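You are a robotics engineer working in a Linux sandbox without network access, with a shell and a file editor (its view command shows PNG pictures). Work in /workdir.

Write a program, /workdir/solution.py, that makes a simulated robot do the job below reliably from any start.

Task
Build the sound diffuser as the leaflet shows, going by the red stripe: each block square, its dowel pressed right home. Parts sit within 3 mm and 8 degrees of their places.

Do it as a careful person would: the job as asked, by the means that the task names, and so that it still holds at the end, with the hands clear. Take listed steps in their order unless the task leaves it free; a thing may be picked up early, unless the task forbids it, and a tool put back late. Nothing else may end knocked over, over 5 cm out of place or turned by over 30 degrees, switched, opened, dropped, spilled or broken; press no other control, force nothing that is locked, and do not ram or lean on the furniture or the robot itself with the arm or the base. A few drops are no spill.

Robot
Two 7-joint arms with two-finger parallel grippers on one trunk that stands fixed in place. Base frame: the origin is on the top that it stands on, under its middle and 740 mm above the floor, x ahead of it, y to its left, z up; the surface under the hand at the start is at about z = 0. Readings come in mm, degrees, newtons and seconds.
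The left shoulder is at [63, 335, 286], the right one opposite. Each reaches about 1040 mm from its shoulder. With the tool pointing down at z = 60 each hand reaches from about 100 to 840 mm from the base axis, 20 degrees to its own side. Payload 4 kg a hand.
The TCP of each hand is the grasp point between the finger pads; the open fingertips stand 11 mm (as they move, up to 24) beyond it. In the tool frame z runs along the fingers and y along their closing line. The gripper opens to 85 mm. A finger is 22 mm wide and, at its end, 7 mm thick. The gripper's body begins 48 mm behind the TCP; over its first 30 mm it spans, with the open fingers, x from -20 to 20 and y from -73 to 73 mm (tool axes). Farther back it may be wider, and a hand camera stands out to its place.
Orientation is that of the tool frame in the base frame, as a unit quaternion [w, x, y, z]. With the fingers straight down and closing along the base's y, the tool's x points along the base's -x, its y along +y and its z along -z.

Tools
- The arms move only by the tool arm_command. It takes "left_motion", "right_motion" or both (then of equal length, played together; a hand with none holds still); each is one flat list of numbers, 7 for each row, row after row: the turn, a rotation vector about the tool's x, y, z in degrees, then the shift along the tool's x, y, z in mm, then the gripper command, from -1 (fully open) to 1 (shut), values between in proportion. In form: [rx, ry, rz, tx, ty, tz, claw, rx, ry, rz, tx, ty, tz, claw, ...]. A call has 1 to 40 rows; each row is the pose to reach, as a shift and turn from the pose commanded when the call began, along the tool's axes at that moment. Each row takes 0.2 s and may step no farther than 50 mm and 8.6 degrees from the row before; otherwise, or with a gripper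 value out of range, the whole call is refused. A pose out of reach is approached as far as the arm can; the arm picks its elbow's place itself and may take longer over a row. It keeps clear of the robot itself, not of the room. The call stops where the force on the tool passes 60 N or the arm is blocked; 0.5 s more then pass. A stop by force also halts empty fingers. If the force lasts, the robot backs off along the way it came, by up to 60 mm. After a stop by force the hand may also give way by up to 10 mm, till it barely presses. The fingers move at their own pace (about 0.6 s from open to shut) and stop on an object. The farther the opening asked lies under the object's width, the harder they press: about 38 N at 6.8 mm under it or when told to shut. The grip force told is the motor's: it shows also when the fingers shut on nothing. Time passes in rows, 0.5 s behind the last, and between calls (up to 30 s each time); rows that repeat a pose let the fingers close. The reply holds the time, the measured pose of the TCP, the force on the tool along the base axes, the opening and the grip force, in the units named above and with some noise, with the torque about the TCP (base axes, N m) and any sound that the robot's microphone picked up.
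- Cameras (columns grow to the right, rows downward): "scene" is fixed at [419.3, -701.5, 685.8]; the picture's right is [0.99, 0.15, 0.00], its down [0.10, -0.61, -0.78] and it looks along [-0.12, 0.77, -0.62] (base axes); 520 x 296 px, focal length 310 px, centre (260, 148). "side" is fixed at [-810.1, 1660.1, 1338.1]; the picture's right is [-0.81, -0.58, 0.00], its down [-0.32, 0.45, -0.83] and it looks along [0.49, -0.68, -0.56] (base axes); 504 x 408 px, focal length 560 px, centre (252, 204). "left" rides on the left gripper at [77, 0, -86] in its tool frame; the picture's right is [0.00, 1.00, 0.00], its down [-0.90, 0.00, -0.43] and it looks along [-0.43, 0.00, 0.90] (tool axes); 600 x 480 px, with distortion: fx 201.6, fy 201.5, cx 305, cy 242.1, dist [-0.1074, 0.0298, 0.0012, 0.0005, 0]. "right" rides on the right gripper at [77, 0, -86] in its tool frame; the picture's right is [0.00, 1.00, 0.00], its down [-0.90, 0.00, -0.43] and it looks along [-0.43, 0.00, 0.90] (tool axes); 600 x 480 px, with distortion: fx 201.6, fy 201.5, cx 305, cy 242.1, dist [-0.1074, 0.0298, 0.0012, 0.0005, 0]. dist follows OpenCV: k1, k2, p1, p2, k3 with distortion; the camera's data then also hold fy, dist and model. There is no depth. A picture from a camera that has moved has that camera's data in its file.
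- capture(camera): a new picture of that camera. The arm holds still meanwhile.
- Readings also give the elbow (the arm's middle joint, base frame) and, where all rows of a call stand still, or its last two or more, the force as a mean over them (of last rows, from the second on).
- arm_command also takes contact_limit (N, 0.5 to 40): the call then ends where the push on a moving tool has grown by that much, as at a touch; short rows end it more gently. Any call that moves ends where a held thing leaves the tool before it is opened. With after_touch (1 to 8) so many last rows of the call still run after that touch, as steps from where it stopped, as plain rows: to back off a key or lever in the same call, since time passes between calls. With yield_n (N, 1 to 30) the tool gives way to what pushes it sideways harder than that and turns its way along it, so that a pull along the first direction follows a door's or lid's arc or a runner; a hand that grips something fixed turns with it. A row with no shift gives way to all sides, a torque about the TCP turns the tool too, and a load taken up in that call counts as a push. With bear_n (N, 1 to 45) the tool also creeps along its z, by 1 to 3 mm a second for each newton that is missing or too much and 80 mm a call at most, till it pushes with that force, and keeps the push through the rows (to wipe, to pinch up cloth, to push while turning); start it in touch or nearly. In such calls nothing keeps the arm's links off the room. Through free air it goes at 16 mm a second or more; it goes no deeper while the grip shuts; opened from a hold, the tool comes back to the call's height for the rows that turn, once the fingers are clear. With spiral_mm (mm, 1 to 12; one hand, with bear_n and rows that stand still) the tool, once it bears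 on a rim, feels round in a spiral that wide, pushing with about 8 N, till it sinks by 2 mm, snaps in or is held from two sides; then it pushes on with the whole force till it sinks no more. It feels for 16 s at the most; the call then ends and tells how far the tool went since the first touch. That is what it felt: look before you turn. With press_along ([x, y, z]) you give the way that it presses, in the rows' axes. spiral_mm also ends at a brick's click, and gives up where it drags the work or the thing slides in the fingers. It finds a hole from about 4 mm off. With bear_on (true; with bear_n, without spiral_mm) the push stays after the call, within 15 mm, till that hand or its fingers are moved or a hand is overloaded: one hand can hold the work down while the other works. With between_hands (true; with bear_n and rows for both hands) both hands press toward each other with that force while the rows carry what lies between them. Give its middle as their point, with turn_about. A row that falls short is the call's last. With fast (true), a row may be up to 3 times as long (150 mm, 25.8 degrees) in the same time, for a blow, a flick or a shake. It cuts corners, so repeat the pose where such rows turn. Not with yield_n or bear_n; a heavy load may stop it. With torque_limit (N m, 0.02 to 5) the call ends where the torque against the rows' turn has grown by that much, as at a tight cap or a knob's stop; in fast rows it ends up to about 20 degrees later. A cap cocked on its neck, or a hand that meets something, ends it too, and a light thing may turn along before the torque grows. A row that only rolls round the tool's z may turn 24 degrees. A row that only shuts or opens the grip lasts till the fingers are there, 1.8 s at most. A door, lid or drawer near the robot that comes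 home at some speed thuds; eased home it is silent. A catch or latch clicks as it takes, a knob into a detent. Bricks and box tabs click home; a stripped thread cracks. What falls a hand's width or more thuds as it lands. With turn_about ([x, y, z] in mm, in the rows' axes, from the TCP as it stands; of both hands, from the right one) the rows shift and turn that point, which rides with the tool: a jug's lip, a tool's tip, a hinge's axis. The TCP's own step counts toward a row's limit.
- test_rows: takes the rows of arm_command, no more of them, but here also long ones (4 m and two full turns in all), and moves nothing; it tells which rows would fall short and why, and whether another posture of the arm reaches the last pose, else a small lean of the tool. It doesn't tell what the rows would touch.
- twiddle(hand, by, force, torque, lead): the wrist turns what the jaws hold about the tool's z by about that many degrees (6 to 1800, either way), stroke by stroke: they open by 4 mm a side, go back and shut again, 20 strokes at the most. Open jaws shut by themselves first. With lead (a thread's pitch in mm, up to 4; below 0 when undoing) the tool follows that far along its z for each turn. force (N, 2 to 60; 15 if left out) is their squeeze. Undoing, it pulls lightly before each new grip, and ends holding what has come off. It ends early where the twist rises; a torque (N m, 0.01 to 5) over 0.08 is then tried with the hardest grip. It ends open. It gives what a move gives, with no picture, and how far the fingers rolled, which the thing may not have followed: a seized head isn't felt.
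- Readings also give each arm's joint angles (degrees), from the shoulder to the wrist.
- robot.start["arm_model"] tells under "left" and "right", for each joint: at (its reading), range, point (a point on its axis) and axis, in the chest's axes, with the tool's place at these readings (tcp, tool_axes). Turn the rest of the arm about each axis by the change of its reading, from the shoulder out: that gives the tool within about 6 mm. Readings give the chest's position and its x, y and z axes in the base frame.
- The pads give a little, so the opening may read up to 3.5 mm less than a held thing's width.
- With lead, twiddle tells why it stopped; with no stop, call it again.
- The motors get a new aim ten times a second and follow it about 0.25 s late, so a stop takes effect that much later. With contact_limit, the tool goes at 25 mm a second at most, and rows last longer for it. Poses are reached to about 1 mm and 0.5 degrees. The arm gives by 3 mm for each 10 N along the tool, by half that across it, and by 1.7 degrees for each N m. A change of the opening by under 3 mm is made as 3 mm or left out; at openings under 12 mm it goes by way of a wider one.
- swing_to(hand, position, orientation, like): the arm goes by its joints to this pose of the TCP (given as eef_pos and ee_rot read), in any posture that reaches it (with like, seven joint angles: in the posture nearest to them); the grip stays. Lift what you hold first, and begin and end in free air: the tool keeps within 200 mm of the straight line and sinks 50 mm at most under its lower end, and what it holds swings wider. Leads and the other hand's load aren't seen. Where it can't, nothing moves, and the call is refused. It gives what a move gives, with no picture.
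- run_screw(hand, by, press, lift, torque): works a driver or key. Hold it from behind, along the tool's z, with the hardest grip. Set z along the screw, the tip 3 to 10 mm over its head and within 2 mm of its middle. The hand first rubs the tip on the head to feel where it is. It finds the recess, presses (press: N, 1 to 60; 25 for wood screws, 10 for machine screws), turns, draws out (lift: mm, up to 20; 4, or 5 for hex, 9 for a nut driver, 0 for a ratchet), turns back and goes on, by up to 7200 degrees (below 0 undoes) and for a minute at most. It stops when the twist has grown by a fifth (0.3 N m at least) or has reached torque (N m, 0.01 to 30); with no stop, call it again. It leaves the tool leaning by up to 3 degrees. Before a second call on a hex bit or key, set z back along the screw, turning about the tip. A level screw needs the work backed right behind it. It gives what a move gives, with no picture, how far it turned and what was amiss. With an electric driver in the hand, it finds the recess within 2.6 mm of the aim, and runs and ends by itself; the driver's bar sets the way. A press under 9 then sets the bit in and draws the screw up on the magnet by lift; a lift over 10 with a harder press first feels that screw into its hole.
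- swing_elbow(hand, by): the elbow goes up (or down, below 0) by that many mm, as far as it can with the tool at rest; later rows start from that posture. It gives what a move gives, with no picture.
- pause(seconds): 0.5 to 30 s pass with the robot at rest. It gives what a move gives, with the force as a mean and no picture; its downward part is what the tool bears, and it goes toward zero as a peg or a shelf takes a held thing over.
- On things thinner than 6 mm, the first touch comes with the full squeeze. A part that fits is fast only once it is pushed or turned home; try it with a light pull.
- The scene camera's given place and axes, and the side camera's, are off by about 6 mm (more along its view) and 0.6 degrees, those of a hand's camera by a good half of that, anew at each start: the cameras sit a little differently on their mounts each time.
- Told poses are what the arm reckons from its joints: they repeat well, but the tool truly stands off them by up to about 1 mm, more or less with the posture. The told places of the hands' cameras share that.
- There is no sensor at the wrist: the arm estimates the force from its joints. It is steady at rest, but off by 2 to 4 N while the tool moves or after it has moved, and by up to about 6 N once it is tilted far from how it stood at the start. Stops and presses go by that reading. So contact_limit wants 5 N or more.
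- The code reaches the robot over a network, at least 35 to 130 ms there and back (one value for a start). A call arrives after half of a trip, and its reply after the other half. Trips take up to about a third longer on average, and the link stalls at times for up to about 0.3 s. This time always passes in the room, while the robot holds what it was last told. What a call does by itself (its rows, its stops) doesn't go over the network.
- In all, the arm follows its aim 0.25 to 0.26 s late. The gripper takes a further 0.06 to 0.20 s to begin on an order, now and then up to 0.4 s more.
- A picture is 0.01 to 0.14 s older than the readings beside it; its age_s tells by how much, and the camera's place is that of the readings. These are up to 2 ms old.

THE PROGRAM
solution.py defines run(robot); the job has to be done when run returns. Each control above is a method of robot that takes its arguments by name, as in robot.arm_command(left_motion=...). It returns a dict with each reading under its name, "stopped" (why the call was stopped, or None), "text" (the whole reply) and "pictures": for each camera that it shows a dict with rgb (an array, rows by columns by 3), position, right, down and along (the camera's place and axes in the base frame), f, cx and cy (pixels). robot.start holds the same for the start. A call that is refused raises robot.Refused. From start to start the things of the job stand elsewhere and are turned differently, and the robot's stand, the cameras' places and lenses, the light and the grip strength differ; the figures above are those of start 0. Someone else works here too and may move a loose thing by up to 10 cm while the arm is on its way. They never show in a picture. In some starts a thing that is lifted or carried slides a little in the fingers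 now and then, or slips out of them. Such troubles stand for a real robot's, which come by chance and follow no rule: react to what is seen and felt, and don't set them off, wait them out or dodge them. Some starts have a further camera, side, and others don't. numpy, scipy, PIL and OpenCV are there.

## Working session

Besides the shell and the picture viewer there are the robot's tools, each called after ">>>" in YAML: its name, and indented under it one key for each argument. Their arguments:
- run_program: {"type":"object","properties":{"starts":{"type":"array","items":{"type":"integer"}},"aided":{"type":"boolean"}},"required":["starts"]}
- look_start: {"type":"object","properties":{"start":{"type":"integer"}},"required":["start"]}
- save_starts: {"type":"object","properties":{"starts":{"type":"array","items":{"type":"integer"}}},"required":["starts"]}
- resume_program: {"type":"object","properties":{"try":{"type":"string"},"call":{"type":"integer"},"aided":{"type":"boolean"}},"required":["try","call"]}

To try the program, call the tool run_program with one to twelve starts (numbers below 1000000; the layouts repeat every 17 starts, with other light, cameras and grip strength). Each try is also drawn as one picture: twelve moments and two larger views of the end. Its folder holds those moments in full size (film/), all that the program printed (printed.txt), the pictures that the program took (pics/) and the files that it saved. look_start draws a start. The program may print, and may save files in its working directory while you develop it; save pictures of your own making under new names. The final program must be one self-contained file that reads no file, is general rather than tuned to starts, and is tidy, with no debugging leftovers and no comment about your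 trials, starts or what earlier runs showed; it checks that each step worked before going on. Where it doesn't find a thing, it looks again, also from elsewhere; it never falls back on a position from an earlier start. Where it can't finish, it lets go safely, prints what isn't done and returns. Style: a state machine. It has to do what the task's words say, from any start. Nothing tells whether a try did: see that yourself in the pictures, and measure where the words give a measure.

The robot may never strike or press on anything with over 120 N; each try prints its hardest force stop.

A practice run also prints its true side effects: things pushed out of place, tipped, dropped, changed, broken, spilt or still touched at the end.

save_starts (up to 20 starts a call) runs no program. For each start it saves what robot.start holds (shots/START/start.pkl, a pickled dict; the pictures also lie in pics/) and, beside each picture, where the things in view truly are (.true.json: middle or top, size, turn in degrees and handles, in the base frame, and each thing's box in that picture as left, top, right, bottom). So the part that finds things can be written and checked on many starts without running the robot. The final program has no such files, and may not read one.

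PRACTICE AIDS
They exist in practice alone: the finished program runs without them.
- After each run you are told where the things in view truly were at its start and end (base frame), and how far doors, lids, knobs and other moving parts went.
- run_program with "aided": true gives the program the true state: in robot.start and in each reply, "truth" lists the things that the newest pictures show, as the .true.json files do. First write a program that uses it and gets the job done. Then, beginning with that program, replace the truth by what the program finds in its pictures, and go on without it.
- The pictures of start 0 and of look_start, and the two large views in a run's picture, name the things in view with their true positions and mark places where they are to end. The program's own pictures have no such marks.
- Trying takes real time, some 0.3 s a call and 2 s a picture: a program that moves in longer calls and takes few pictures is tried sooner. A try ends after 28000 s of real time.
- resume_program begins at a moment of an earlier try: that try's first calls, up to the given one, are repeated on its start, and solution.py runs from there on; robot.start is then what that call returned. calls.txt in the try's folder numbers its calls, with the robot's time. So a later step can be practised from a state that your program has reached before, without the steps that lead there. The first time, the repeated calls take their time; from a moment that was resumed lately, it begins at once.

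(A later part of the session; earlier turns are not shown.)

>>> run_program:
  starts: [119,120,121,122,123,124,125,126,127,128,129,130]

```text
start 119: the program ran to its end; ended at 730 s after 350 calls; force stops 0; side effects: none; picture: runs/023_start119/film.png
truly, at the start (base frame, mm): diffuser backing middle [306.0, 173.0, 10.0], turned -80.0 degrees; long block middle [290.0, 420.0, 59.0], turned -90.0 degrees; tall block middle [375.0, 470.0, 74.0], turned -90.0 degrees; short block middle [124.0, 477.0, 22.0], turned 89.0 degrees; medium block middle [205.0, 370.0, 44.0], turned -90.0 degrees; short block middle [107.0, -109.0, 22.0], turned -110.0 degrees; medium block middle [290.0, -80.0, 44.0], turned -90.0 degrees; long block middle [375.0, 370.0, 59.0], turned -90.0 degrees; short block middle [205.0, -30.0, 29.0], turned -90.0 degrees; tall block middle [484.0, -239.0, 20.0], turned 45.0 degrees; long block middle [490.0, -62.0, 20.0], turned -7.0 degrees; block stand middle [290.0, -80.0, 10.0], turned -90.0 degrees; diffuser leaflet middle [560.0, 223.0, 133.0], turned -89.0 degrees; block rack middle [290.0, 420.0, 10.0], turned -90.0 degrees; red mini jack plug middle [419.0, 650.0, 13.0], turned -90.0 degrees; red mini jack plug middle [419.0, 680.0, 13.0], turned -90.0 degrees
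truly, at the end (base frame, mm): diffuser backing middle [306.0, 174.0, 10.0], turned -80.0 degrees; long block middle [344.0, 202.0, 59.0], turned -81.0 degrees; tall block middle [351.0, 159.0, 74.0], turned -80.0 degrees; short block middle [358.0, 118.0, 29.0], turned -81.0 degrees; medium block middle [295.0, 236.0, 44.0], turned -80.0 degrees; short block middle [254.0, 229.0, 29.0], turned 10.0 degrees; medium block middle [310.0, 153.0, 44.0], turned -80.0 degrees; long block middle [316.0, 112.0, 59.0], turned -81.0 degrees; short block middle [302.0, 194.0, 29.0], turned -81.0 degrees; tall block middle [261.0, 187.0, 74.0], turned -170.0 degrees; long block middle [269.0, 146.0, 59.0], turned 10.0 degrees; block rack middle [290.0, 420.0, 10.0], turned -90.0 degrees; red synthesizer lead middle [296.0, 665.0, 10.0]; red mini jack plug middle [419.0, 650.0, 13.0], turned -90.0 degrees; yellow synthesizer lead middle [297.0, 723.0, 10.0]; red mini jack plug middle [419.0, 680.0, 13.0], turned -90.0 degrees
grip: the short block was not caught
All ten blocks are home.

start 120: the program ran to its end; ended at 582 s after 295 calls; force stops 0; side effects: none; picture: runs/023_start120/film.png
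truly, at the start (base frame, mm): diffuser backing middle [312.0, -171.0, 10.0], turned 14.0 degrees; long block middle [289.0, 123.0, 59.0], turned -95.0 degrees; tall block middle [379.0, 165.0, 74.0], turned -95.0 degrees; short block middle [57.0, 112.0, 22.0], turned -104.0 degrees; medium block middle [200.0, 81.0, 44.0], turned -95.0 degrees; short block middle [124.0, -487.0, 22.0], turned -13.0 degrees; medium block middle [290.0, -380.0, 44.0], turned -90.0 degrees; long block middle [455.0, 71.0, 40.0], turned 88.0 degrees; short block middle [205.0, -330.0, 29.0], turned -90.0 degrees; tall block middle [497.0, -417.0, 20.0], turned -89.0 degrees; long block middle [375.0, -330.0, 59.0], turned -90.0 degrees; diffuser leaflet middle [566.0, -73.0, 133.0], turned -93.0 degrees; block stand middle [290.0, -380.0, 10.0], turned -90.0 degrees; block rack middle [289.0, 123.0, 10.0], turned -95.0 degrees
truly, at the end (base frame, mm): diffuser backing middle [312.0, -171.0, 10.0], turned 14.0 degrees; long block middle [343.0, -206.0, 59.0], turned -166.0 degrees; tall block middle [323.0, -125.0, 74.0], turned -165.0 degrees; short block middle [363.0, -115.0, 29.0], turned -167.0 degrees; medium block middle [333.0, -166.0, 44.0], turned -76.0 degrees; short block middle [292.0, -176.0, 29.0], turned 104.0 degrees; medium block middle [251.0, -186.0, 44.0], turned -76.0 degrees; long block middle [282.0, -135.0, 59.0], turned 14.0 degrees; short block middle [262.0, -227.0, 29.0], turned -76.0 degrees; tall block middle [302.0, -217.0, 74.0], turned -76.0 degrees; long block middle [373.0, -155.0, 59.0], turned -76.0 degrees; pink synthesizer lead middle [296.0, 481.0, 10.0]; yellow synthesizer lead middle [296.0, 423.0, 10.0]; small lead board middle [320.0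, 423.0, 4.0], turned -90.0 degrees; block stand middle [290.0, -380.0, 10.0], turned -90.0 degrees; pink mini jack plug middle [419.0, 466.0, 13.0], turned -90.0 degrees
All ten blocks are home.

start 121: the program ran to its end; ended at 618 s after 297 calls; force stops 0; side effects: none; picture: runs/023_start121/film.png
truly, at the start (base frame, mm): diffuser backing middle [292.0, -121.0, 10.0], turned -110.0 degrees; long block middle [290.0, 120.0, 59.0], turned -90.0 degrees; tall block middle [374.0, 309.0, 26.0], turned -88.0 degrees; short block middle [107.0, 192.0, 22.0], turned -141.0 degrees; medium block middle [205.0, 70.0, 44.0], turned -90.0 degrees; short block middle [110.0, -468.0, 22.0], turned 30.0 degrees; medium block middle [290.0, -380.0, 44.0], turned -90.0 degrees; long block middle [492.0, 109.0, 20.0], turned 103.0 degrees; short block middle [208.0, -248.0, 20.0], turned 177.0 degrees; tall block middle [375.0, -430.0, 74.0], turned -90.0 degrees; long block middle [461.0, -304.0, 40.0], turned 178.0 degrees; diffuser leaflet middle [576.0, -162.0, 133.0], turned -89.0 degrees; block stand middle [290.0, -380.0, 10.0], turned -90.0 degrees; block rack middle [290.0, 120.0, 10.0], turned -90.0 degrees
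truly, at the end (base frame, mm): diffuser backing middle [292.0, -121.0, 10.0], turned -109.0 degrees; long block middle [245.0, -127.0, 59.0], turned -109.0 degrees; tall block middle [259.0, -88.0, 74.0], turned 71.0 degrees; short block middle [273.0, -48.0, 29.0], turned 160.0 degrees; medium block middle [313.0, -62.0, 44.0], turned -109.0 degrees; short block middle [299.0, -102.0, 29.0], turned 71.0 degrees; medium block middle [285.0, -141.0, 44.0], turned -109.0 degrees; long block middle [339.0, -115.0, 59.0], turned -20.0 degrees; short block middle [311.0, -195.0, 29.0], turned 71.0 degrees; tall block middle [325.0, -155.0, 74.0], turned -20.0 degrees; long block middle [271.0, -181.0, 59.0], turned -19.0 degrees; pink synthesizer lead middle [296.0, 481.0, 10.0]; yellow synthesizer lead middle [296.0, 423.0, 10.0]; small lead board middle [320.0, 423.0, 4.0], turned -90.0 degrees; pink mini jack plug middle [419.0, 496.0, 13.0], turned -90.0 degrees; block stand middle [290.0, -380.0, 10.0], turned -90.0 degrees
All ten blocks are home.

start 122: the program ran to its end; ended at 681 s after 340 calls; force stops 0; side effects: none; picture: runs/023_start122/film.png
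truly, at the start (base frame, mm): diffuser backing middle [314.0, -132.0, 10.0], turned -111.0 degrees; long block middle [290.0, 120.0, 59.0], turned -90.0 degrees; tall block middle [492.0, 246.0, 20.0], turned 119.0 degrees; short block middle [139.0, 190.0, 20.0], turned -112.0 degrees; medium block middle [205.0, 70.0, 44.0], turned -90.0 degrees; short block middle [90.0, -453.0, 22.0], turned -17.0 degrees; medium block middle [299.0, -384.0, 44.0], turned -83.0 degrees; long block middle [375.0, 70.0, 59.0], turned -90.0 degrees; short block middle [209.0, -344.0, 29.0], turned -83.0 degrees; tall block middle [389.0, -424.0, 74.0], turned -83.0 degrees; long block middle [378.0, -324.0, 59.0], turned -83.0 degrees; diffuser leaflet middle [557.0, -134.0, 133.0], turned -89.0 degrees; block stand middle [299.0, -384.0, 10.0], turned -83.0 degrees; block rack middle [290.0, 120.0, 10.0], turned -90.0 degrees
truly, at the end (base frame, mm): diffuser backing middle [314.0, -132.0, 10.0], turned -111.0 degrees; long block middle [267.0, -137.0, 59.0], turned -111.0 degrees; tall block middle [346.0, -167.0, 74.0], turned 69.0 degrees; short block middle [322.0, -112.0, 29.0], turned 159.0 degrees; medium block middle [337.0, -73.0, 44.0], turned -111.0 degrees; short block middle [297.0, -58.0, 29.0], turned 69.0 degrees; medium block middle [306.0, -151.0, 44.0], turned -21.0 degrees; long block middle [361.0, -127.0, 59.0], turned -111.0 degrees; short block middle [331.0, -206.0, 29.0], turned -111.0 degrees; tall block middle [282.0, -97.0, 74.0], turned -21.0 degrees; long block middle [292.0, -190.0, 59.0], turned -111.0 degrees; pink synthesizer lead middle [296.0, 481.0, 10.0]; yellow synthesizer lead middle [297.0, 423.0, 10.0]; small lead board middle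 [320.0, 423.0, 4.0], turned -90.0 degrees; pink mini jack plug middle [419.0, 496.0, 13.0], turned -90.0 degrees; block stand middle [299.0, -384.0, 10.0], turned -83.0 degrees
All ten blocks are home.

start 123: the program ran to its end; ended at 601 s after 300 calls; force stops 0; side effects: none; picture: runs/023_start123/film.png
truly, at the start (base frame, mm): diffuser backing middle [302.0, -81.0, 10.0], turned -57.0 degrees; long block middle [290.0, 170.0, 59.0], turned -90.0 degrees; tall block middle [291.0, 335.0, 25.0], turned 92.0 degrees; short block middle [94.0, 221.0, 22.0], turned -164.0 degrees; medium block middle [205.0, 120.0, 44.0], turned -90.0 degrees; short block middle [158.0, -385.0, 21.0], turned 42.0 degrees; medium block middle [289.0, -331.0, 44.0], turned -86.0 degrees; long block middle [477.0, 198.0, 20.0], turned -45.0 degrees; short block middle [201.0, -287.0, 29.0], turned -86.0 degrees; tall block middle [492.0, -387.0, 20.0], turned 92.0 degrees; long block middle [370.0, -275.0, 59.0], turned -86.0 degrees; diffuser leaflet middle [574.0, -66.0, 133.0], turned -90.0 degrees; block stand middle [289.0, -331.0, 10.0], turned -86.0 degrees; block rack middle [290.0, 170.0, 10.0], turned -90.0 degrees; red mini jack plug middle [419.0, 400.0, 13.0], turned -90.0 degrees
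truly, at the end (base frame, mm): diffuser backing middle [303.0, -82.0, 10.0], turned -57.0 degrees; long block middle [337.0, -135.0, 59.0], turned -146.0 degrees; tall block middle [256.0, -88.0, 74.0], turned 33.0 degrees; short block middle [372.0, -111.0, 29.0], turned 124.0 degrees; medium block middle [314.0, -100.0, 44.0], turned -147.0 degrees; short block middle [291.0, -64.0, 29.0], turned 34.0 degrees; medium block middle [268.0, -29.0, 44.0], turned -57.0 degrees; long block middle [326.0, -41.0, 59.0], turned -146.0 degrees; short block middle [233.0, -53.0, 29.0], turned -56.0 degrees; tall block middle [349.0, -76.0, 74.0], turned -147.0 degrees; long block middle [279.0, -123.0, 59.0], turned -57.0 degrees; pink synthesizer lead middle [296.0, 531.0, 10.0]; yellow synthesizer lead middle [297.0, 473.0, 10.0]; small lead board middle [320.0, 473.0, 4.0], turned -90.0 degrees; red synthesizer lead middle [296.0, 415.0, 10.0]; pink mini jack plug middle [419.0, 516.0, 13.0], turned -90.0 degrees
All ten blocks are home.

start 124: the program ran to its end; ended at 697 s after 357 calls; force stops 0; side effects: none; picture: runs/023_start124/film.png
truly, at the start (base frame, mm): diffuser backing middle [294.0, 181.0, 10.0], turned 80.0 degrees; long block middle [290.0, 420.0, 59.0], turned -90.0 degrees; tall block middle [375.0, 470.0, 74.0], turned -90.0 degrees; short block middle [85.0, 475.0, 22.0], turned 170.0 degrees; medium block middle [205.0, 370.0, 44.0], turned -90.0 degrees; short block middle [93.0, -112.0, 22.0], turned 13.0 degrees; medium block middle [310.0, -83.0, 44.0], turned -92.0 degrees; long block middle [375.0, 370.0, 59.0], turned -90.0 degrees; short block middle [227.0, -30.0, 29.0], turned -92.0 degrees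; tall block middle [393.0, -136.0, 74.0], turned -92.0 degrees; long block middle [411.0, 75.0, 20.0], turned -23.0 degrees; diffuser leaflet middle [560.0, 147.0, 133.0], turned -92.0 degrees; block stand middle [310.0, -83.0, 10.0], turned -92.0 degrees; block rack middle [290.0, 420.0, 10.0], turned -90.0 degrees; red mini jack plug middle [419.0, 650.0, 13.0], turned -90.0 degrees; red mini jack plug middle [419.0, 680.0, 13.0], turned -90.0 degrees
truly, at the end (base frame, mm): diffuser backing middle [294.0, 181.0, 10.0], turned 80.0 degrees; long block middle [340.0, 195.0, 59.0], turned -100.0 degrees; tall block middle [257.0, 209.0, 74.0], turned -100.0 degrees; short block middle [263.0, 250.0, 29.0], turned 80.0 degrees; medium block middle [298.0, 202.0, 44.0], turned -100.0 degrees; short block middle [325.0, 112.0, 29.0], turned 80.0 degrees; medium block middle [284.0, 119.0, 44.0], turned -100.0 degrees; long block middle [305.0, 243.0, 59.0], turned -10.0 degrees; short block middle [291.0, 160.0, 29.0], turned -100.0 degrees; tall block middle [332.0, 153.0, 74.0], turned -100.0 degrees; long block middle [249.0, 168.0, 59.0], turned 80.0 degrees; block rack middle [290.0, 420.0, 10.0], turned -90.0 degrees; red synthesizer lead middle [296.0, 665.0, 10.0]; red mini jack plug middle [419.0, 650.0, 13.0], turned -90.0 degrees; yellow synthesizer lead middle [297.0, 723.0, 10.0]; red mini jack plug middle [419.0, 680.0, 13.0], turned -90.0 degrees
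carry: the long block has slipped out of the fingers
All ten blocks are home.

start 125: the program ran to its end; ended at 696 s after 352 calls; force stops 0; side effects: none; picture: runs/023_start125/film.png
truly, at the start (base frame, mm): diffuser backing middle [254.0, -73.0, 10.0], turned -53.0 degrees; long block middle [290.0, 170.0, 59.0], turned -90.0 degrees; tall block middle [375.0, 220.0, 74.0], turned -90.0 degrees; short block middle [79.0, 163.0, 22.0], turned -22.0 degrees; medium block middle [205.0, 120.0, 44.0], turned -90.0 degrees; short block middle [106.0, -427.0, 22.0], turned 19.0 degrees; medium block middle [290.0, -330.0, 44.0], turned -90.0 degrees; long block middle [375.0, 120.0, 59.0], turned -90.0 degrees; short block middle [205.0, -280.0, 29.0], turned -90.0 degrees; tall block middle [375.0, -380.0, 74.0], turned -90.0 degrees; long block middle [375.0, -280.0, 59.0], turned -90.0 degrees; diffuser leaflet middle [547.0, 20.0, 133.0], turned -89.0 degrees; block stand middle [290.0, -330.0, 10.0], turned -90.0 degrees; block rack middle [290.0, 170.0, 10.0], turned -90.0 degrees
truly, at the end (base frame, mm): diffuser backing middle [254.0, -73.0, 10.0], turned -53.0 degrees; long block middle [276.0, -32.0, 59.0], turned -144.0 degrees; tall block middle [301.0, -66.0, 74.0], turned -143.0 degrees; short block middle [183.0, -48.0, 29.0], turned -54.0 degrees; medium block middle [217.0, -23.0, 44.0], turned -143.0 degrees; short block middle [242.0, -56.0, 29.0], turned 37.0 degrees; medium block middle [267.0, -90.0, 44.0], turned -54.0 degrees; long block middle [292.0, -124.0, 59.0], turned -143.0 degrees; short block middle [326.0, -99.0, 29.0], turned -53.0 degrees; tall block middle [208.0, -81.0, 74.0],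 turned -53.0 degrees; long block middle [233.0, -115.0, 59.0], turned -53.0 degrees; pink synthesizer lead middle [296.0, 531.0, 10.0]; yellow synthesizer lead middle [297.0, 473.0, 10.0]; small lead board middle [320.0, 473.0, 4.0], turned -90.0 degrees; red synthesizer lead middle [296.0, 415.0, 10.0]; pink mini jack plug middle [419.0, 516.0, 13.0], turned -90.0 degrees
carry: the medium block has slipped out of the fingers
All ten blocks are home.

start 126: the program ran to its end; ended at 637 s after 317 calls; force stops 0; side effects: none; picture: runs/023_start126/film.png
truly, at the start (base frame, mm): diffuser backing middle [274.0, -133.0, 10.0], turned -91.0 degrees; long block middle [290.0, 120.0, 59.0], turned -90.0 degrees; tall block middle [522.0, 198.0, 20.0], turned 127.0 degrees; short block middle [65.0, 180.0, 22.0], turned 73.0 degrees; medium block middle [205.0, 70.0, 44.0], turned -90.0 degrees; short block middle [205.0, -506.0, 20.0], turned 51.0 degrees; medium block middle [290.0, -380.0, 44.0], turned -90.0 degrees; long block middle [353.0, -3.0, 34.0], turned 89.0 degrees; short block middle [177.0, -278.0, 19.0], turned -174.0 degrees; tall block middle [375.0, -430.0, 74.0], turned -90.0 degrees; long block middle [454.0, -304.0, 41.0], turned 87.0 degrees; diffuser leaflet middle [566.0, -160.0, 133.0], turned -90.0 degrees; block stand middle [290.0, -380.0, 10.0], turned -90.0 degrees; block rack middle [290.0, 120.0, 10.0], turned -90.0 degrees
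truly, at the end (base frame, mm): diffuser backing middle [274.0, -134.0, 10.0], turned -91.0 degrees; long block middle [232.0, -154.0, 59.0], turned 178.0 degrees; tall block middle [316.0, -156.0, 74.0], turned 89.0 degrees; short block middle [234.0, -70.0, 29.0], turned -1.0 degrees; medium block middle [276.0, -71.0, 44.0], turned -91.0 degrees; short block middle [315.0, -198.0, 29.0], turned 179.0 degrees; medium block middle [274.0, -155.0, 44.0], turned -91.0 degrees; long block middle [317.0, -113.0, 59.0], turned 88.0 degrees; short block middle [275.0, -113.0, 29.0], turned 179.0 degrees; tall block middle [233.0, -112.0, 74.0], turned -91.0 degrees; long block middle [273.0, -196.0, 59.0], turned -91.0 degrees; pink synthesizer lead middle [296.0, 481.0, 10.0]; yellow synthesizer lead middle [297.0, 423.0, 10.0]; small lead board middle [320.0, 423.0, 4.0], turned -90.0 degrees; pink mini jack plug middle [419.0, 496.0, 13.0], turned -90.0 degrees; block stand middle [290.0, -380.0, 10.0], turned -90.0 degrees
All ten blocks are home.

start 127: the program ran to its end; ended at 566 s after 299 calls; force stops 0; side effects: none; picture: runs/023_start127/film.png
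truly, at the start (base frame, mm): diffuser backing middle [289.0, -144.0, 10.0], turned 4.0 degrees; long block middle [286.0, 128.0, 59.0], turned -90.0 degrees; tall block middle [371.0, 178.0, 74.0], turned -90.0 degrees; short block middle [66.0, 184.0, 22.0], turned 87.0 degrees; medium block middle [201.0, 78.0, 44.0], turned -90.0 degrees; short block middle [116.0, -421.0, 22.0], turned 45.0 degrees; medium block middle [290.0, -380.0, 44.0], turned -90.0 degrees; long block middle [371.0, 78.0, 59.0], turned -90.0 degrees; short block middle [246.0, -273.0, 22.0], turned -89.0 degrees; tall block middle [375.0, -430.0, 74.0], turned -90.0 degrees; long block middle [438.0, -238.0, 20.0], turned 74.0 degrees; diffuser leaflet middle [577.0, -143.0, 133.0], turned -90.0 degrees; block stand middle [290.0, -380.0, 10.0], turned -90.0 degrees; block rack middle [286.0, 128.0, 10.0], turned -90.0 degrees
truly, at the end (base frame, mm): diffuser backing middle [289.0, -144.0, 10.0], turned 3.0 degrees; long block middle [313.0, -185.0, 59.0], turned -87.0 degrees; tall block middle [308.0, -101.0, 74.0], turned -86.0 degrees; short block middle [350.0, -98.0, 29.0], turned 3.0 degrees; medium block middle [226.0, -148.0, 44.0], turned -87.0 degrees; short block middle [229.0, -190.0, 29.0], turned 93.0 degrees; medium block middle [310.0, -143.0, 44.0], turned 4.0 degrees; long block middle [266.0, -103.0, 59.0], turned -87.0 degrees; short block middle [268.0, -145.0, 29.0], turned -87.0 degrees; tall block middle [272.0, -187.0, 74.0], turned -87.0 degrees; long block middle [352.0, -140.0, 59.0], turned 4.0 degrees; pink synthesizer lead middle [296.0, 481.0, 10.0]; yellow synthesizer lead middle [296.0, 423.0, 10.0]; small lead board middle [320.0, 423.0,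 4.0], turned -90.0 degrees; pink mini jack plug middle [419.0, 496.0, 13.0], turned -90.0 degrees; block stand middle [290.0, -380.0, 10.0], turned -90.0 degrees
All ten blocks are home.

start 128: the program ran to its end; ended at 697 s after 361 calls; force stops 0; side effects: none; picture: runs/023_start128/film.png
truly, at the start (base frame, mm): diffuser backing middle [257.0, -129.0, 10.0], turned -178.0 degrees; long block middle [290.0, 120.0, 59.0], turned -90.0 degrees; tall block middle [375.0, 170.0, 74.0], turned -90.0 degrees; short block middle [52.0, 157.0, 22.0], turned 62.0 degrees; medium block middle [214.0, -4.0, 27.0], turned -76.0 degrees; short block middle [139.0, -380.0, 20.0], turned 70.0 degrees; medium block middle [291.0, -391.0, 44.0], turned -94.0 degrees; long block middle [375.0, 70.0, 59.0], turned -90.0 degrees; short block middle [209.0, -336.0, 29.0], turned -94.0 degrees; tall block middle [513.0, -371.0, 22.0], turned 85.0 degrees; long block middle [379.0, -346.0, 59.0], turned -94.0 degrees; diffuser leaflet middle [570.0, -147.0, 133.0], turned -95.0 degrees; block stand middle [291.0, -391.0, 10.0], turned -94.0 degrees; block rack middle [290.0, 120.0, 10.0], turned -90.0 degrees
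truly, at the end (base frame, mm): diffuser backing middle [257.0, -129.0, 10.0], turned -178.0 degrees; long block middle [194.0, -131.0, 59.0], turned -88.0 degrees; tall block middle [276.0, -86.0, 74.0], turned -88.0 degrees; short block middle [318.0, -85.0, 29.0], turned 2.0 degrees; medium block middle [236.0, -130.0, 44.0], turned -88.0 degrees; short block middle [278.0, -128.0, 29.0], turned -88.0 degrees; medium block middle [320.0, -127.0, 44.0], turned -88.0 degrees; long block middle [234.0, -88.0, 59.0], turned -88.0 degrees; short block middle [195.0, -173.0, 29.0], turned -88.0 degrees; tall block middle [237.0, -172.0, 74.0], turned 2.0 degrees; long block middle [279.0, -170.0, 59.0], turned -88.0 degrees; pink synthesizer lead middle [296.0, 481.0, 10.0]; yellow synthesizer lead middle [296.0, 423.0, 10.0]; small lead board middle [320.0, 423.0, 4.0], turned -90.0 degrees; block stand middle [291.0, -391.0, 10.0], turned -94.0 degrees; pink mini jack plug middle [419.0, 496.0, 13.0], turned -90.0 degrees
All ten blocks are home.

start 129: the program ran to its end; ended at 825 s after 396 calls; force stops 0; side effects: none; picture: runs/023_start129/film.png
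truly, at the start (base frame, mm): diffuser backing middle [225.0, -117.0, 10.0], turned -90.0 degrees; long block middle [282.0, 110.0, 59.0], turned -95.0 degrees; tall block middle [371.0, 153.0, 74.0], turned -95.0 degrees; short block middle [70.0, 149.0, 22.0], turned 145.0 degrees; medium block middle [193.0, 0.0, 36.0], turned 5.0 degrees; short block middle [104.0, -491.0, 22.0], turned -172.0 degrees; medium block middle [290.0, -380.0, 44.0], turned -90.0 degrees; long block middle [362.0, 53.0, 59.0], turned -95.0 degrees; short block middle [184.0, -256.0, 19.0], turned -8.0 degrees; tall block middle [469.0, -532.0, 20.0], turned 22.0 degrees; long block middle [375.0, -330.0, 59.0], turned -90.0 degrees; diffuser leaflet middle [559.0, -91.0, 133.0], turned -84.0 degrees; block stand middle [290.0, -380.0, 10.0], turned -90.0 degrees; block rack middle [282.0, 110.0, 10.0], turned -95.0 degrees
truly, at the end (base frame, mm): diffuser backing middle [226.0, -115.0, 10.0], turned -90.0 degrees; long block middle [268.0, -94.0, 59.0], turned -90.0 degrees; tall block middle [268.0, -137.0, 74.0], turned -90.0 degrees; short block middle [226.0, -94.0, 29.0], turned 90.0 degrees; medium block middle [226.0, -52.0, 44.0], turned -91.0 degrees; short block middle [184.0, -52.0, 29.0], turned 0.0 degrees; medium block middle [226.0, -136.0, 44.0], turned 0.0 degrees; long block middle [184.0, -137.0, 60.0], turned -91.0 degrees; short block middle [268.0, -178.0, 29.0], turned -90.0 degrees; tall block middle [184.0, -94.0, 74.0], turned 0.0 degrees; long block middle [226.0, -179.0, 59.0], turned -91.0 degrees; pink synthesizer lead middle [296.0, 481.0, 10.0]; yellow synthesizer lead middle [297.0, 423.0, 10.0]; small lead board middle [320.0, 423.0, 4.0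], turned -90.0 degrees; pink mini jack plug middle [419.0, 496.0, 13.0], turned -90.0 degrees; block stand middle [290.0, -380.0, 10.0], turned -90.0 degrees
carry: the long block has slipped out of the fingers
All ten blocks are home.

start 130: the program ran to its end; ended at 882 s after 410 calls; force stops 0; side effects: none; picture: runs/023_start130/film.png
truly, at the start (base frame, mm): diffuser backing middle [321.0, -170.0, 10.0], turned -5.0 degrees; long block middle [290.0, 120.0, 59.0], turned -90.0 degrees; tall block middle [501.0, 177.0, 20.0], turned -104.0 degrees; short block middle [198.0, 255.0, 20.0], turned -124.0 degrees; medium block middle [221.0, -29.0, 20.0], turned 155.0 degrees; short block middle [119.0, -467.0, 22.0], turned -91.0 degrees; medium block middle [290.0, -380.0, 44.0], turned -90.0 degrees; long block middle [375.0, 70.0, 59.0], turned -90.0 degrees; short block middle [205.0, -330.0, 29.0], turned -90.0 degrees; tall block middle [507.0, -421.0, 20.0], turned 103.0 degrees; long block middle [462.0, -371.0, 20.0], turned 97.0 degrees; diffuser leaflet middle [573.0, -118.0, 133.0], turned -89.0 degrees; block stand middle [290.0, -380.0, 10.0], turned -90.0 degrees; block rack middle [290.0, 120.0, 10.0], turned -90.0 degrees
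truly, at the end (base frame, mm): diffuser backing middle [321.0, -171.0, 10.0], turned -5.0 degrees; long block middle [304.0, -127.0, 59.0], turned -95.0 degrees; tall block middle [346.0, -131.0, 74.0], turned -96.0 degrees; short block middle [387.0, -135.0, 29.0], turned -5.0 degrees; medium block middle [342.0, -173.0, 44.0], turned 84.0 degrees; short block middle [300.0, -169.0, 29.0], turned -5.0 degrees; medium block middle [258.0, -165.0, 44.0], turned -96.0 degrees; long block middle [384.0, -177.0, 59.0], turned -96.0 degrees; short block middle [254.0, -206.0, 29.0], turned -96.0 degrees; tall block middle [295.0, -210.0, 74.0], turned 175.0 degrees; long block middle [338.0, -214.0, 59.0], turned 84.0 degrees; pink synthesizer lead middle [296.0, 481.0, 10.0]; yellow synthesizer lead middle [297.0, 423.0, 10.0]; small lead board middle [320.0, 423.0, 4.0], turned -90.0 degrees; pink mini jack plug middle [419.0, 496.0, 13.0], turned -90.0 degrees; block stand middle [290.0, -380.0, 10.0], turned -90.0 degrees
carry: the short block has slipped out of the fingers
grip: the long block has slipped out of the fingers
All ten blocks are home.
```

```bash
cd /workdir && ls runs/023_start129 && cat t_end.py | head -40 && cat gal.py && head -5 runs/023_start129/calls.txt | cut -c1-400 && grep -n "bear_n" runs/023_start129/calls.txt | cut -c1-260
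```

```text
calls.txt
film
film.png
pics
printed.txt
solution.py
from dev import *
for d in sorted(d for a in sys.argv[1:] for d in glob.glob('runs/'+a)):
    R=Run(os.path.basename(d));T=R.truth(max(R.snap))
    B=[t for t in T if 'backing' in t['name']]
    if not B: print(d,'-');continue
    B=B[0];P=shift(*B['centre'])@shift(z=10)@turn('z',B['yaw'] if 'yaw' in B else B['turn'])
    out=[]
    for t in T:
        if t['name'].endswith(' block'):
            k=t['name'].split()[0];c=apply(inverse(P),np.array([t['centre']]))[0]
            cell=min((x for x in PLAN if PLAN[x]==k),key=lambda x:length((HOLES[x]-c)[:2]))
            e=c-HOLES[cell]-[0,0,HEIGHT[k]/2-6.5]
            out.append((round(float(length(e[:2])),1),round(float(e[2]),1),t['tilt'],k,cell))
    print(d[5:],len(out),sorted(out)[-2:],max(o[1] for o in out),max(o[2] for o in out))
import sys,glob,os
from PIL import Image, ImageDraw
run,a,b=sys.argv[1],int(sys.argv[2]),int(sys.argv[3])
calls=[l.split() for l in open(f'runs/{run}/calls.txt')]
caps=[(int(c[0]),c[1]) for c in calls if len(c)>3 and c[3]=='capture']
fs=sorted((f for f in glob.glob(f'runs/{run}/pics/*.png') if not os.path.basename(f).startswith('000')),key=lambda f:int(os.path.basename(f).split('_')[0]))
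print(len(caps),len(fs))
sel=[(c,f) for c,f in zip(caps,fs) if a<=c[0]<=b]
n=4 if len(sel)>6 else 3 if len(sel)>4 else 2;w=1600//n;h=w*4//5
W=Image.new('RGB',(1600,h*((len(sel)+n-1)//n)))
for i,(c,f) in enumerate(sel):
    im=Image.open(f).convert('RGB').resize((w,h),Image.LANCZOS);d=ImageDraw.Draw(im);d.rectangle((0,0,230,13),fill='black');d.text((2,1),f'call {c[0]} {c[1]}s {os.path.basename(f)}',fill='yellow');W.paste(im,((i%n)*w,(i//n)*h))
W.save('/tmp/g.png')
1 1.0 s arm_command
2 16.2 s swing_to
3 20.3 s swing_to
4 21.5 s pause
5 21.6 s capture
```

View /workdir/runs/023_start129/film.png

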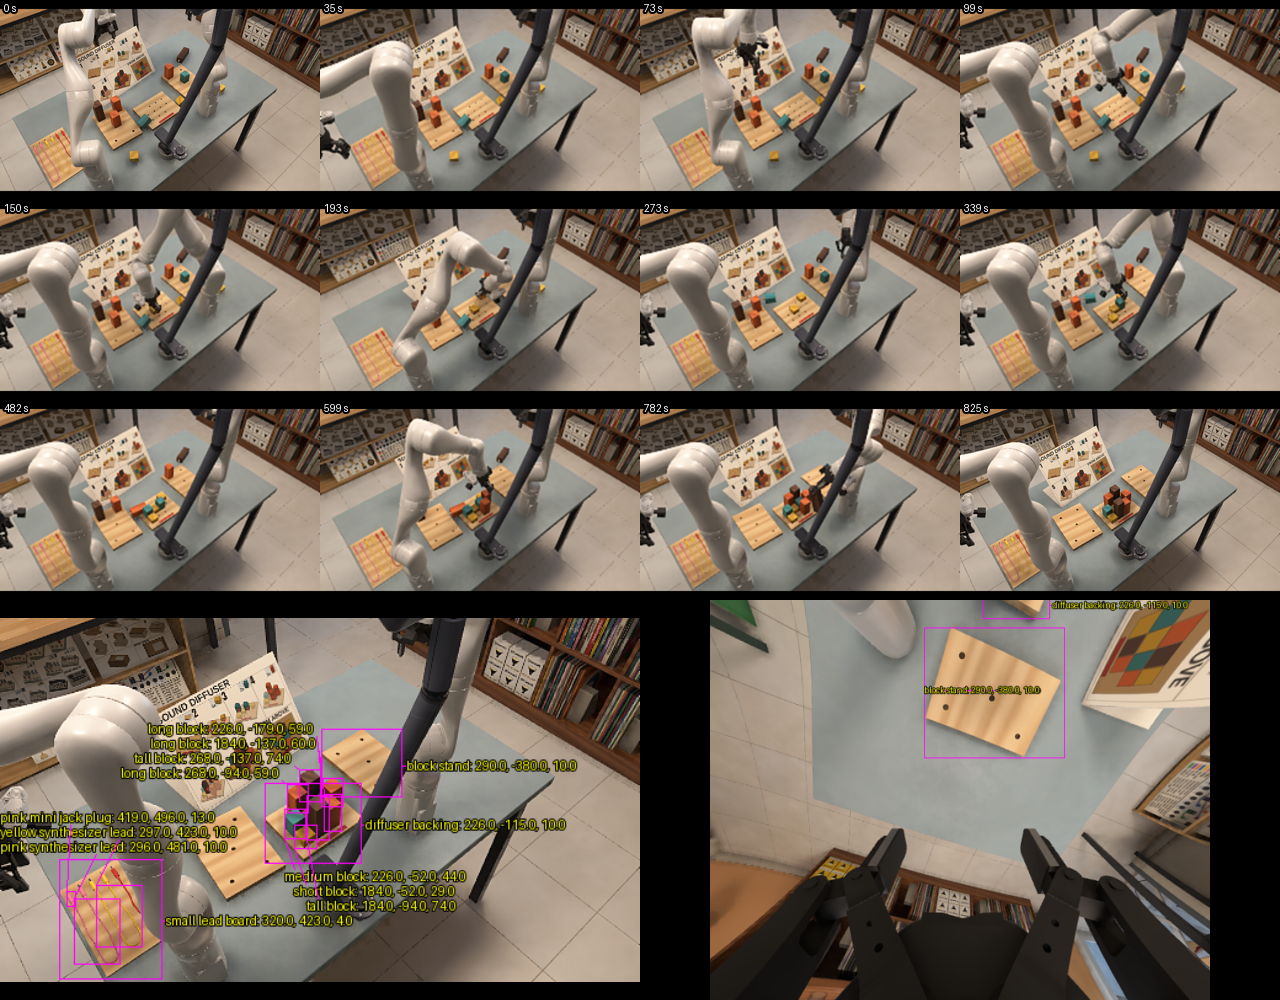

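```bash
cd /workdir && awk '{printf "%s:%s:%s ", $1,$2,substr($4,1,3)} END{print ""}' runs/023_start129/calls.txt | fold -w 200 | sed -n 11,30p; cat mkprobe.sh probe_head.py | head -40; python3 t_end.py '022_*' '017_*' 2>&1 | head -30; python3 gal.py 023_start129 195 330
```

```text
1.3:swi 155:322.4:pau 156:322.5:cap 157:324.9:arm 158:326.0:pau 159:326.1:cap 160:328.4:arm 161:330.6:arm 162:333.6:arm 163:334.9:arm 164:336.3:arm 165:339.1:arm 166:340.2:pau 167:340.4:cap 168:347.9:
swi 169:359.5:swi 170:364.2:swi 171:365.6:arm 172:366.7:pau 173:366.8:cap 174:371.0:arm 175:372.6:arm 176:375.1:arm 177:376.2:pau 178:376.3:cap 179:378.0:swi 180:386.0:swi 181:387.1:pau 182:387.2:cap 
183:390.9:arm 184:392.0:pau 185:392.1:cap 186:394.7:arm 187:396.9:arm 188:399.9:arm 189:401.1:arm 190:402.9:arm 191:405.8:arm 192:406.9:pau 193:407.0:cap 194:414.4:swi 195:415.8:arm 196:416.9:pau 197:
417.0:cap 198:421.3:arm 199:423.4:arm 200:425.9:arm 201:427.0:pau 202:427.1:cap 203:429.2:swi 204:439.5:swi 205:441.3:arm 206:442.4:pau 207:442.5:cap 208:449.6:swi 209:450.7:pau 210:450.8:cap 211:455.
8:swi 212:456.9:pau 213:457.0:cap 214:460.7:swi 215:461.8:pau 216:461.9:cap 217:466.2:swi 218:467.8:arm 219:469.0:pau 220:469.1:cap 221:476.1:swi 222:477.3:pau 223:477.4:cap 224:482.4:swi 225:483.6:pa
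u 226:483.7:cap 227:487.3:swi 228:488.4:pau 229:488.6:cap 230:498.8:swi 231:500.2:arm 232:501.3:pau 233:501.4:cap 234:505.8:arm 235:507.4:arm 236:509.9:arm 237:511.0:pau 238:511.1:cap 239:513.2:swi 24
0:515.0:swi 241:516.1:pau 242:516.2:cap 243:518.6:arm 244:519.7:pau 245:519.8:cap 246:523.5:arm 247:525.8:arm 248:532.8:arm 249:534.2:arm 250:537.0:arm 251:538.1:pau 252:538.2:cap 253:541.1:arm 254:54
2.7:arm 255:543.9:arm 256:545.1:arm 257:546.1:arm 258:547.6:arm 259:550.4:arm 260:551.5:pau 261:551.6:cap 262:561.1:swi 263:562.7:arm 264:563.9:pau 265:564.0:cap 266:568.3:arm 267:569.9:arm 268:572.3:
arm 269:573.5:pau 270:573.6:cap 271:576.7:swi 272:577.8:pau 273:577.9:cap 274:580.2:arm 275:581.4:pau 276:581.5:cap 277:587.2:arm 278:589.5:arm 279:592.5:arm 280:593.7:arm 281:595.7:arm 282:598.6:arm 
283:599.7:pau 284:599.8:cap 285:602.5:arm 286:603.9:arm 287:605.1:arm 288:606.1:arm 289:607.1:arm 290:608.8:arm 291:611.6:arm 292:612.7:pau 293:612.9:cap 294:616.4:swi 295:617.6:swi 296:619.1:arm 297:
620.2:pau 298:620.3:cap 299:624.5:arm 300:626.1:arm 301:630.4:arm 302:631.5:pau 303:631.6:cap 304:633.2:swi 305:635.1:swi 306:636.2:pau 307:636.3:cap 308:638.5:arm 309:641.5:arm 310:642.9:arm 311:647.
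1:arm 312:648.2:pau 313:648.4:cap 314:652.8:swi 315:665.4:swi 316:669.0:swi 317:670.4:arm 318:671.6:pau 319:671.7:cap 320:675.5:arm 321:677.1:arm 322:679.6:arm 323:680.7:pau 324:680.8:cap 325:687.0:sw
i 326:689.5:swi 327:690.6:pau 328:690.7:cap 329:694.2:arm 330:695.5:pau 331:695.6:cap 332:699.6:arm 333:701.8:arm 334:704.8:arm 335:706.0:arm 336:707.9:arm 337:710.7:arm 338:711.8:pau 339:711.9:cap 34
0:715.3:swi 341:716.7:arm 342:717.8:pau 343:717.9:cap 344:722.3:arm 345:723.7:arm 346:726.1:arm 347:727.3:pau 348:727.4:cap 349:730.5:swi 350:731.6:pau 351:731.7:cap 352:734.0:arm 353:735.2:pau 354:73
5.3:cap 355:740.8:arm 356:743.0:arm 357:746.0:arm 358:747.3:arm 359:748.7:arm 360:751.5:arm 361:752.6:pau 362:752.8:cap 363:757.7:swi 364:760.1:swi 365:761.5:arm 366:762.6:pau 367:762.8:cap 368:766.7:
arm 369:768.3:arm 370:770.8:arm 371:771.9:pau 372:772.0:cap 373:775.5:swi 374:781.5:swi 375:783.8:swi 376:784.9:pau 377:785.0:cap 378:788.6:arm 379:789.7:pau 380:789.8:cap 381:795.4:arm 382:797.6:arm 
383:800.9:arm 384:802.3:arm 385:805.2:arm 386:806.3:pau 387:806.4:cap 388:808.4:swi 389:809.8:swi 390:811.3:swi 391:815.4:swi 392:817.0:swi 393:818.6:arm 394:819.7:pau 395:819.9:cap 396:824.7:swi 
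#!/bin/bash
# mkprobe.sh RUN < body
cp lib.py solution.py
python3 - $1 <<'P'
import pickle,sys
s,_,_=pickle.load(open(f'runs/{sys.argv[1]}/log.pkl','rb'))
open('solution.py','a').write("\nMODEL="+repr(s['arm_model'])+"""
def arm_of(robot,side):
    link=Link(robot); link.readings={"arm_model":MODEL,**robot.start}
    return Arm(link,side)
def truth(a,name,near):
    r=a.link.call("capture",camera=a.side)
    print([(t["centre"],t["tilt"],t["foot_top_z"]) for t in r["truth"] if (name in t["name"] and length(np.array(t["centre"])-near)<30) or "backing" in t["name"]], place_of(a.pose), a.reading("wrist_force"))
""")
P
import numpy as np, time, os, sys, pickle
from scipy.spatial.transform import Rotation as Ro
def quat(R):
    x,y,z,w=Ro.from_matrix(R).as_quat(); return [float(w),float(x),float(y),float(z)]
DOWN=np.diag([-1.,1,-1])
def rz(a): return Ro.from_euler('z',a,degrees=True).as_matrix()
def ry(a): return Ro.from_euler('y',a,degrees=True).as_matrix()
def rx(a): return Ro.from_euler('x',a,degrees=True).as_matrix()
np.set_printoptions(precision=2,suppress=True,linewidth=200)
class B:
    def __init__(s,robot):
        s.r=robot;s.log=[];s.last=robot.start;s.cmd={h:s.pose(h) for h in('left','right')};s.claw={'left':-1,'right':-1}
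    def pose(s,h):
        w,x,y,z=s.last[h+'_ee_rot'];return np.array(s.last[h+'_eef_pos']),Ro.from_quat([x,y,z,w]).as_matrix()
    def call(s,name,**k):
        t=time.time()
        try: r=getattr(s.r,name)(**k)
        except s.r.Refused as e:
            print(name,'REFUSED',e); return None
        s.log.append((name,k,r,time.time()-t))
        if 'left_eef_pos' in r: s.last=r
        return r
    def show(s,h,tag=''):
        r=s.last;p,R=s.pose(h)
        extra={k:v for k,v in r.items() if not k.startswith(('left','right','chest','truth','pictures','text','time')) and v}
017_start27 10 [(1.0, 0.5, 0, 'tall', (2, 2)), (1.0, 0.5, 1, 'long', (3, 1))] 0.5 1
017_start37 10 [(0.8, 0.5, 0, 'tall', (1, 0)), (1.0, 0.5, 0, 'long', (3, 1))] 0.5 0
017_start38 10 [(1.1, 0.5, 0, 'long', (3, 1)), (1.1, 0.5, 0, 'short', (3, 2))] 0.5 0
017_start39 10 [(1.0, 0.5, 1, 'tall', (1, 0)), (1.3, 0.5, 1, 'tall', (2, 2))] 0.5 1
017_start40 10 [(1.0, 0.5, 0, 'long', (2, 0)), (1.1, 0.5, 0, 'short', (3, 2))] 0.5 0
017_start42 10 [(0.8, 0.5, 0, 'tall', (1, 0)), (1.0, 0.5, 0, 'short', (3, 2))] 0.5 0
022_start115 10 [(0.9, 0.5, 0, 'short', (0, 0)), (1.1, 0.5, 0, 'tall', (2, 2))] 0.5 0
022_start16 10 [(0.9, 0.5, 0, 'short', (0, 0)), (0.9, 0.5, 1, 'tall', (2, 2))] 0.5 1
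022_start31 10 [(1.0, 0.5, 0, 'tall', (1, 0)), (1.2, 0.5, 0, 'short', (0, 0))] 0.5 1
022_start47 10 [(1.5, 0.5, 1, 'long', (3, 1)), (1.6, 0.5, 1, 'long', (2, 0))] 0.5 1
022_start52 10 [(1.0, 0.5, 0, 'short', (0, 0)), (1.0, 0.5, 0, 'short', (3, 2))] 0.5 0
022_start57 10 [(1.3, 0.5, 0, 'tall', (2, 2)), (1.4, 0.5, 0, 'long', (3, 1))] 0.5 1
85 85
```

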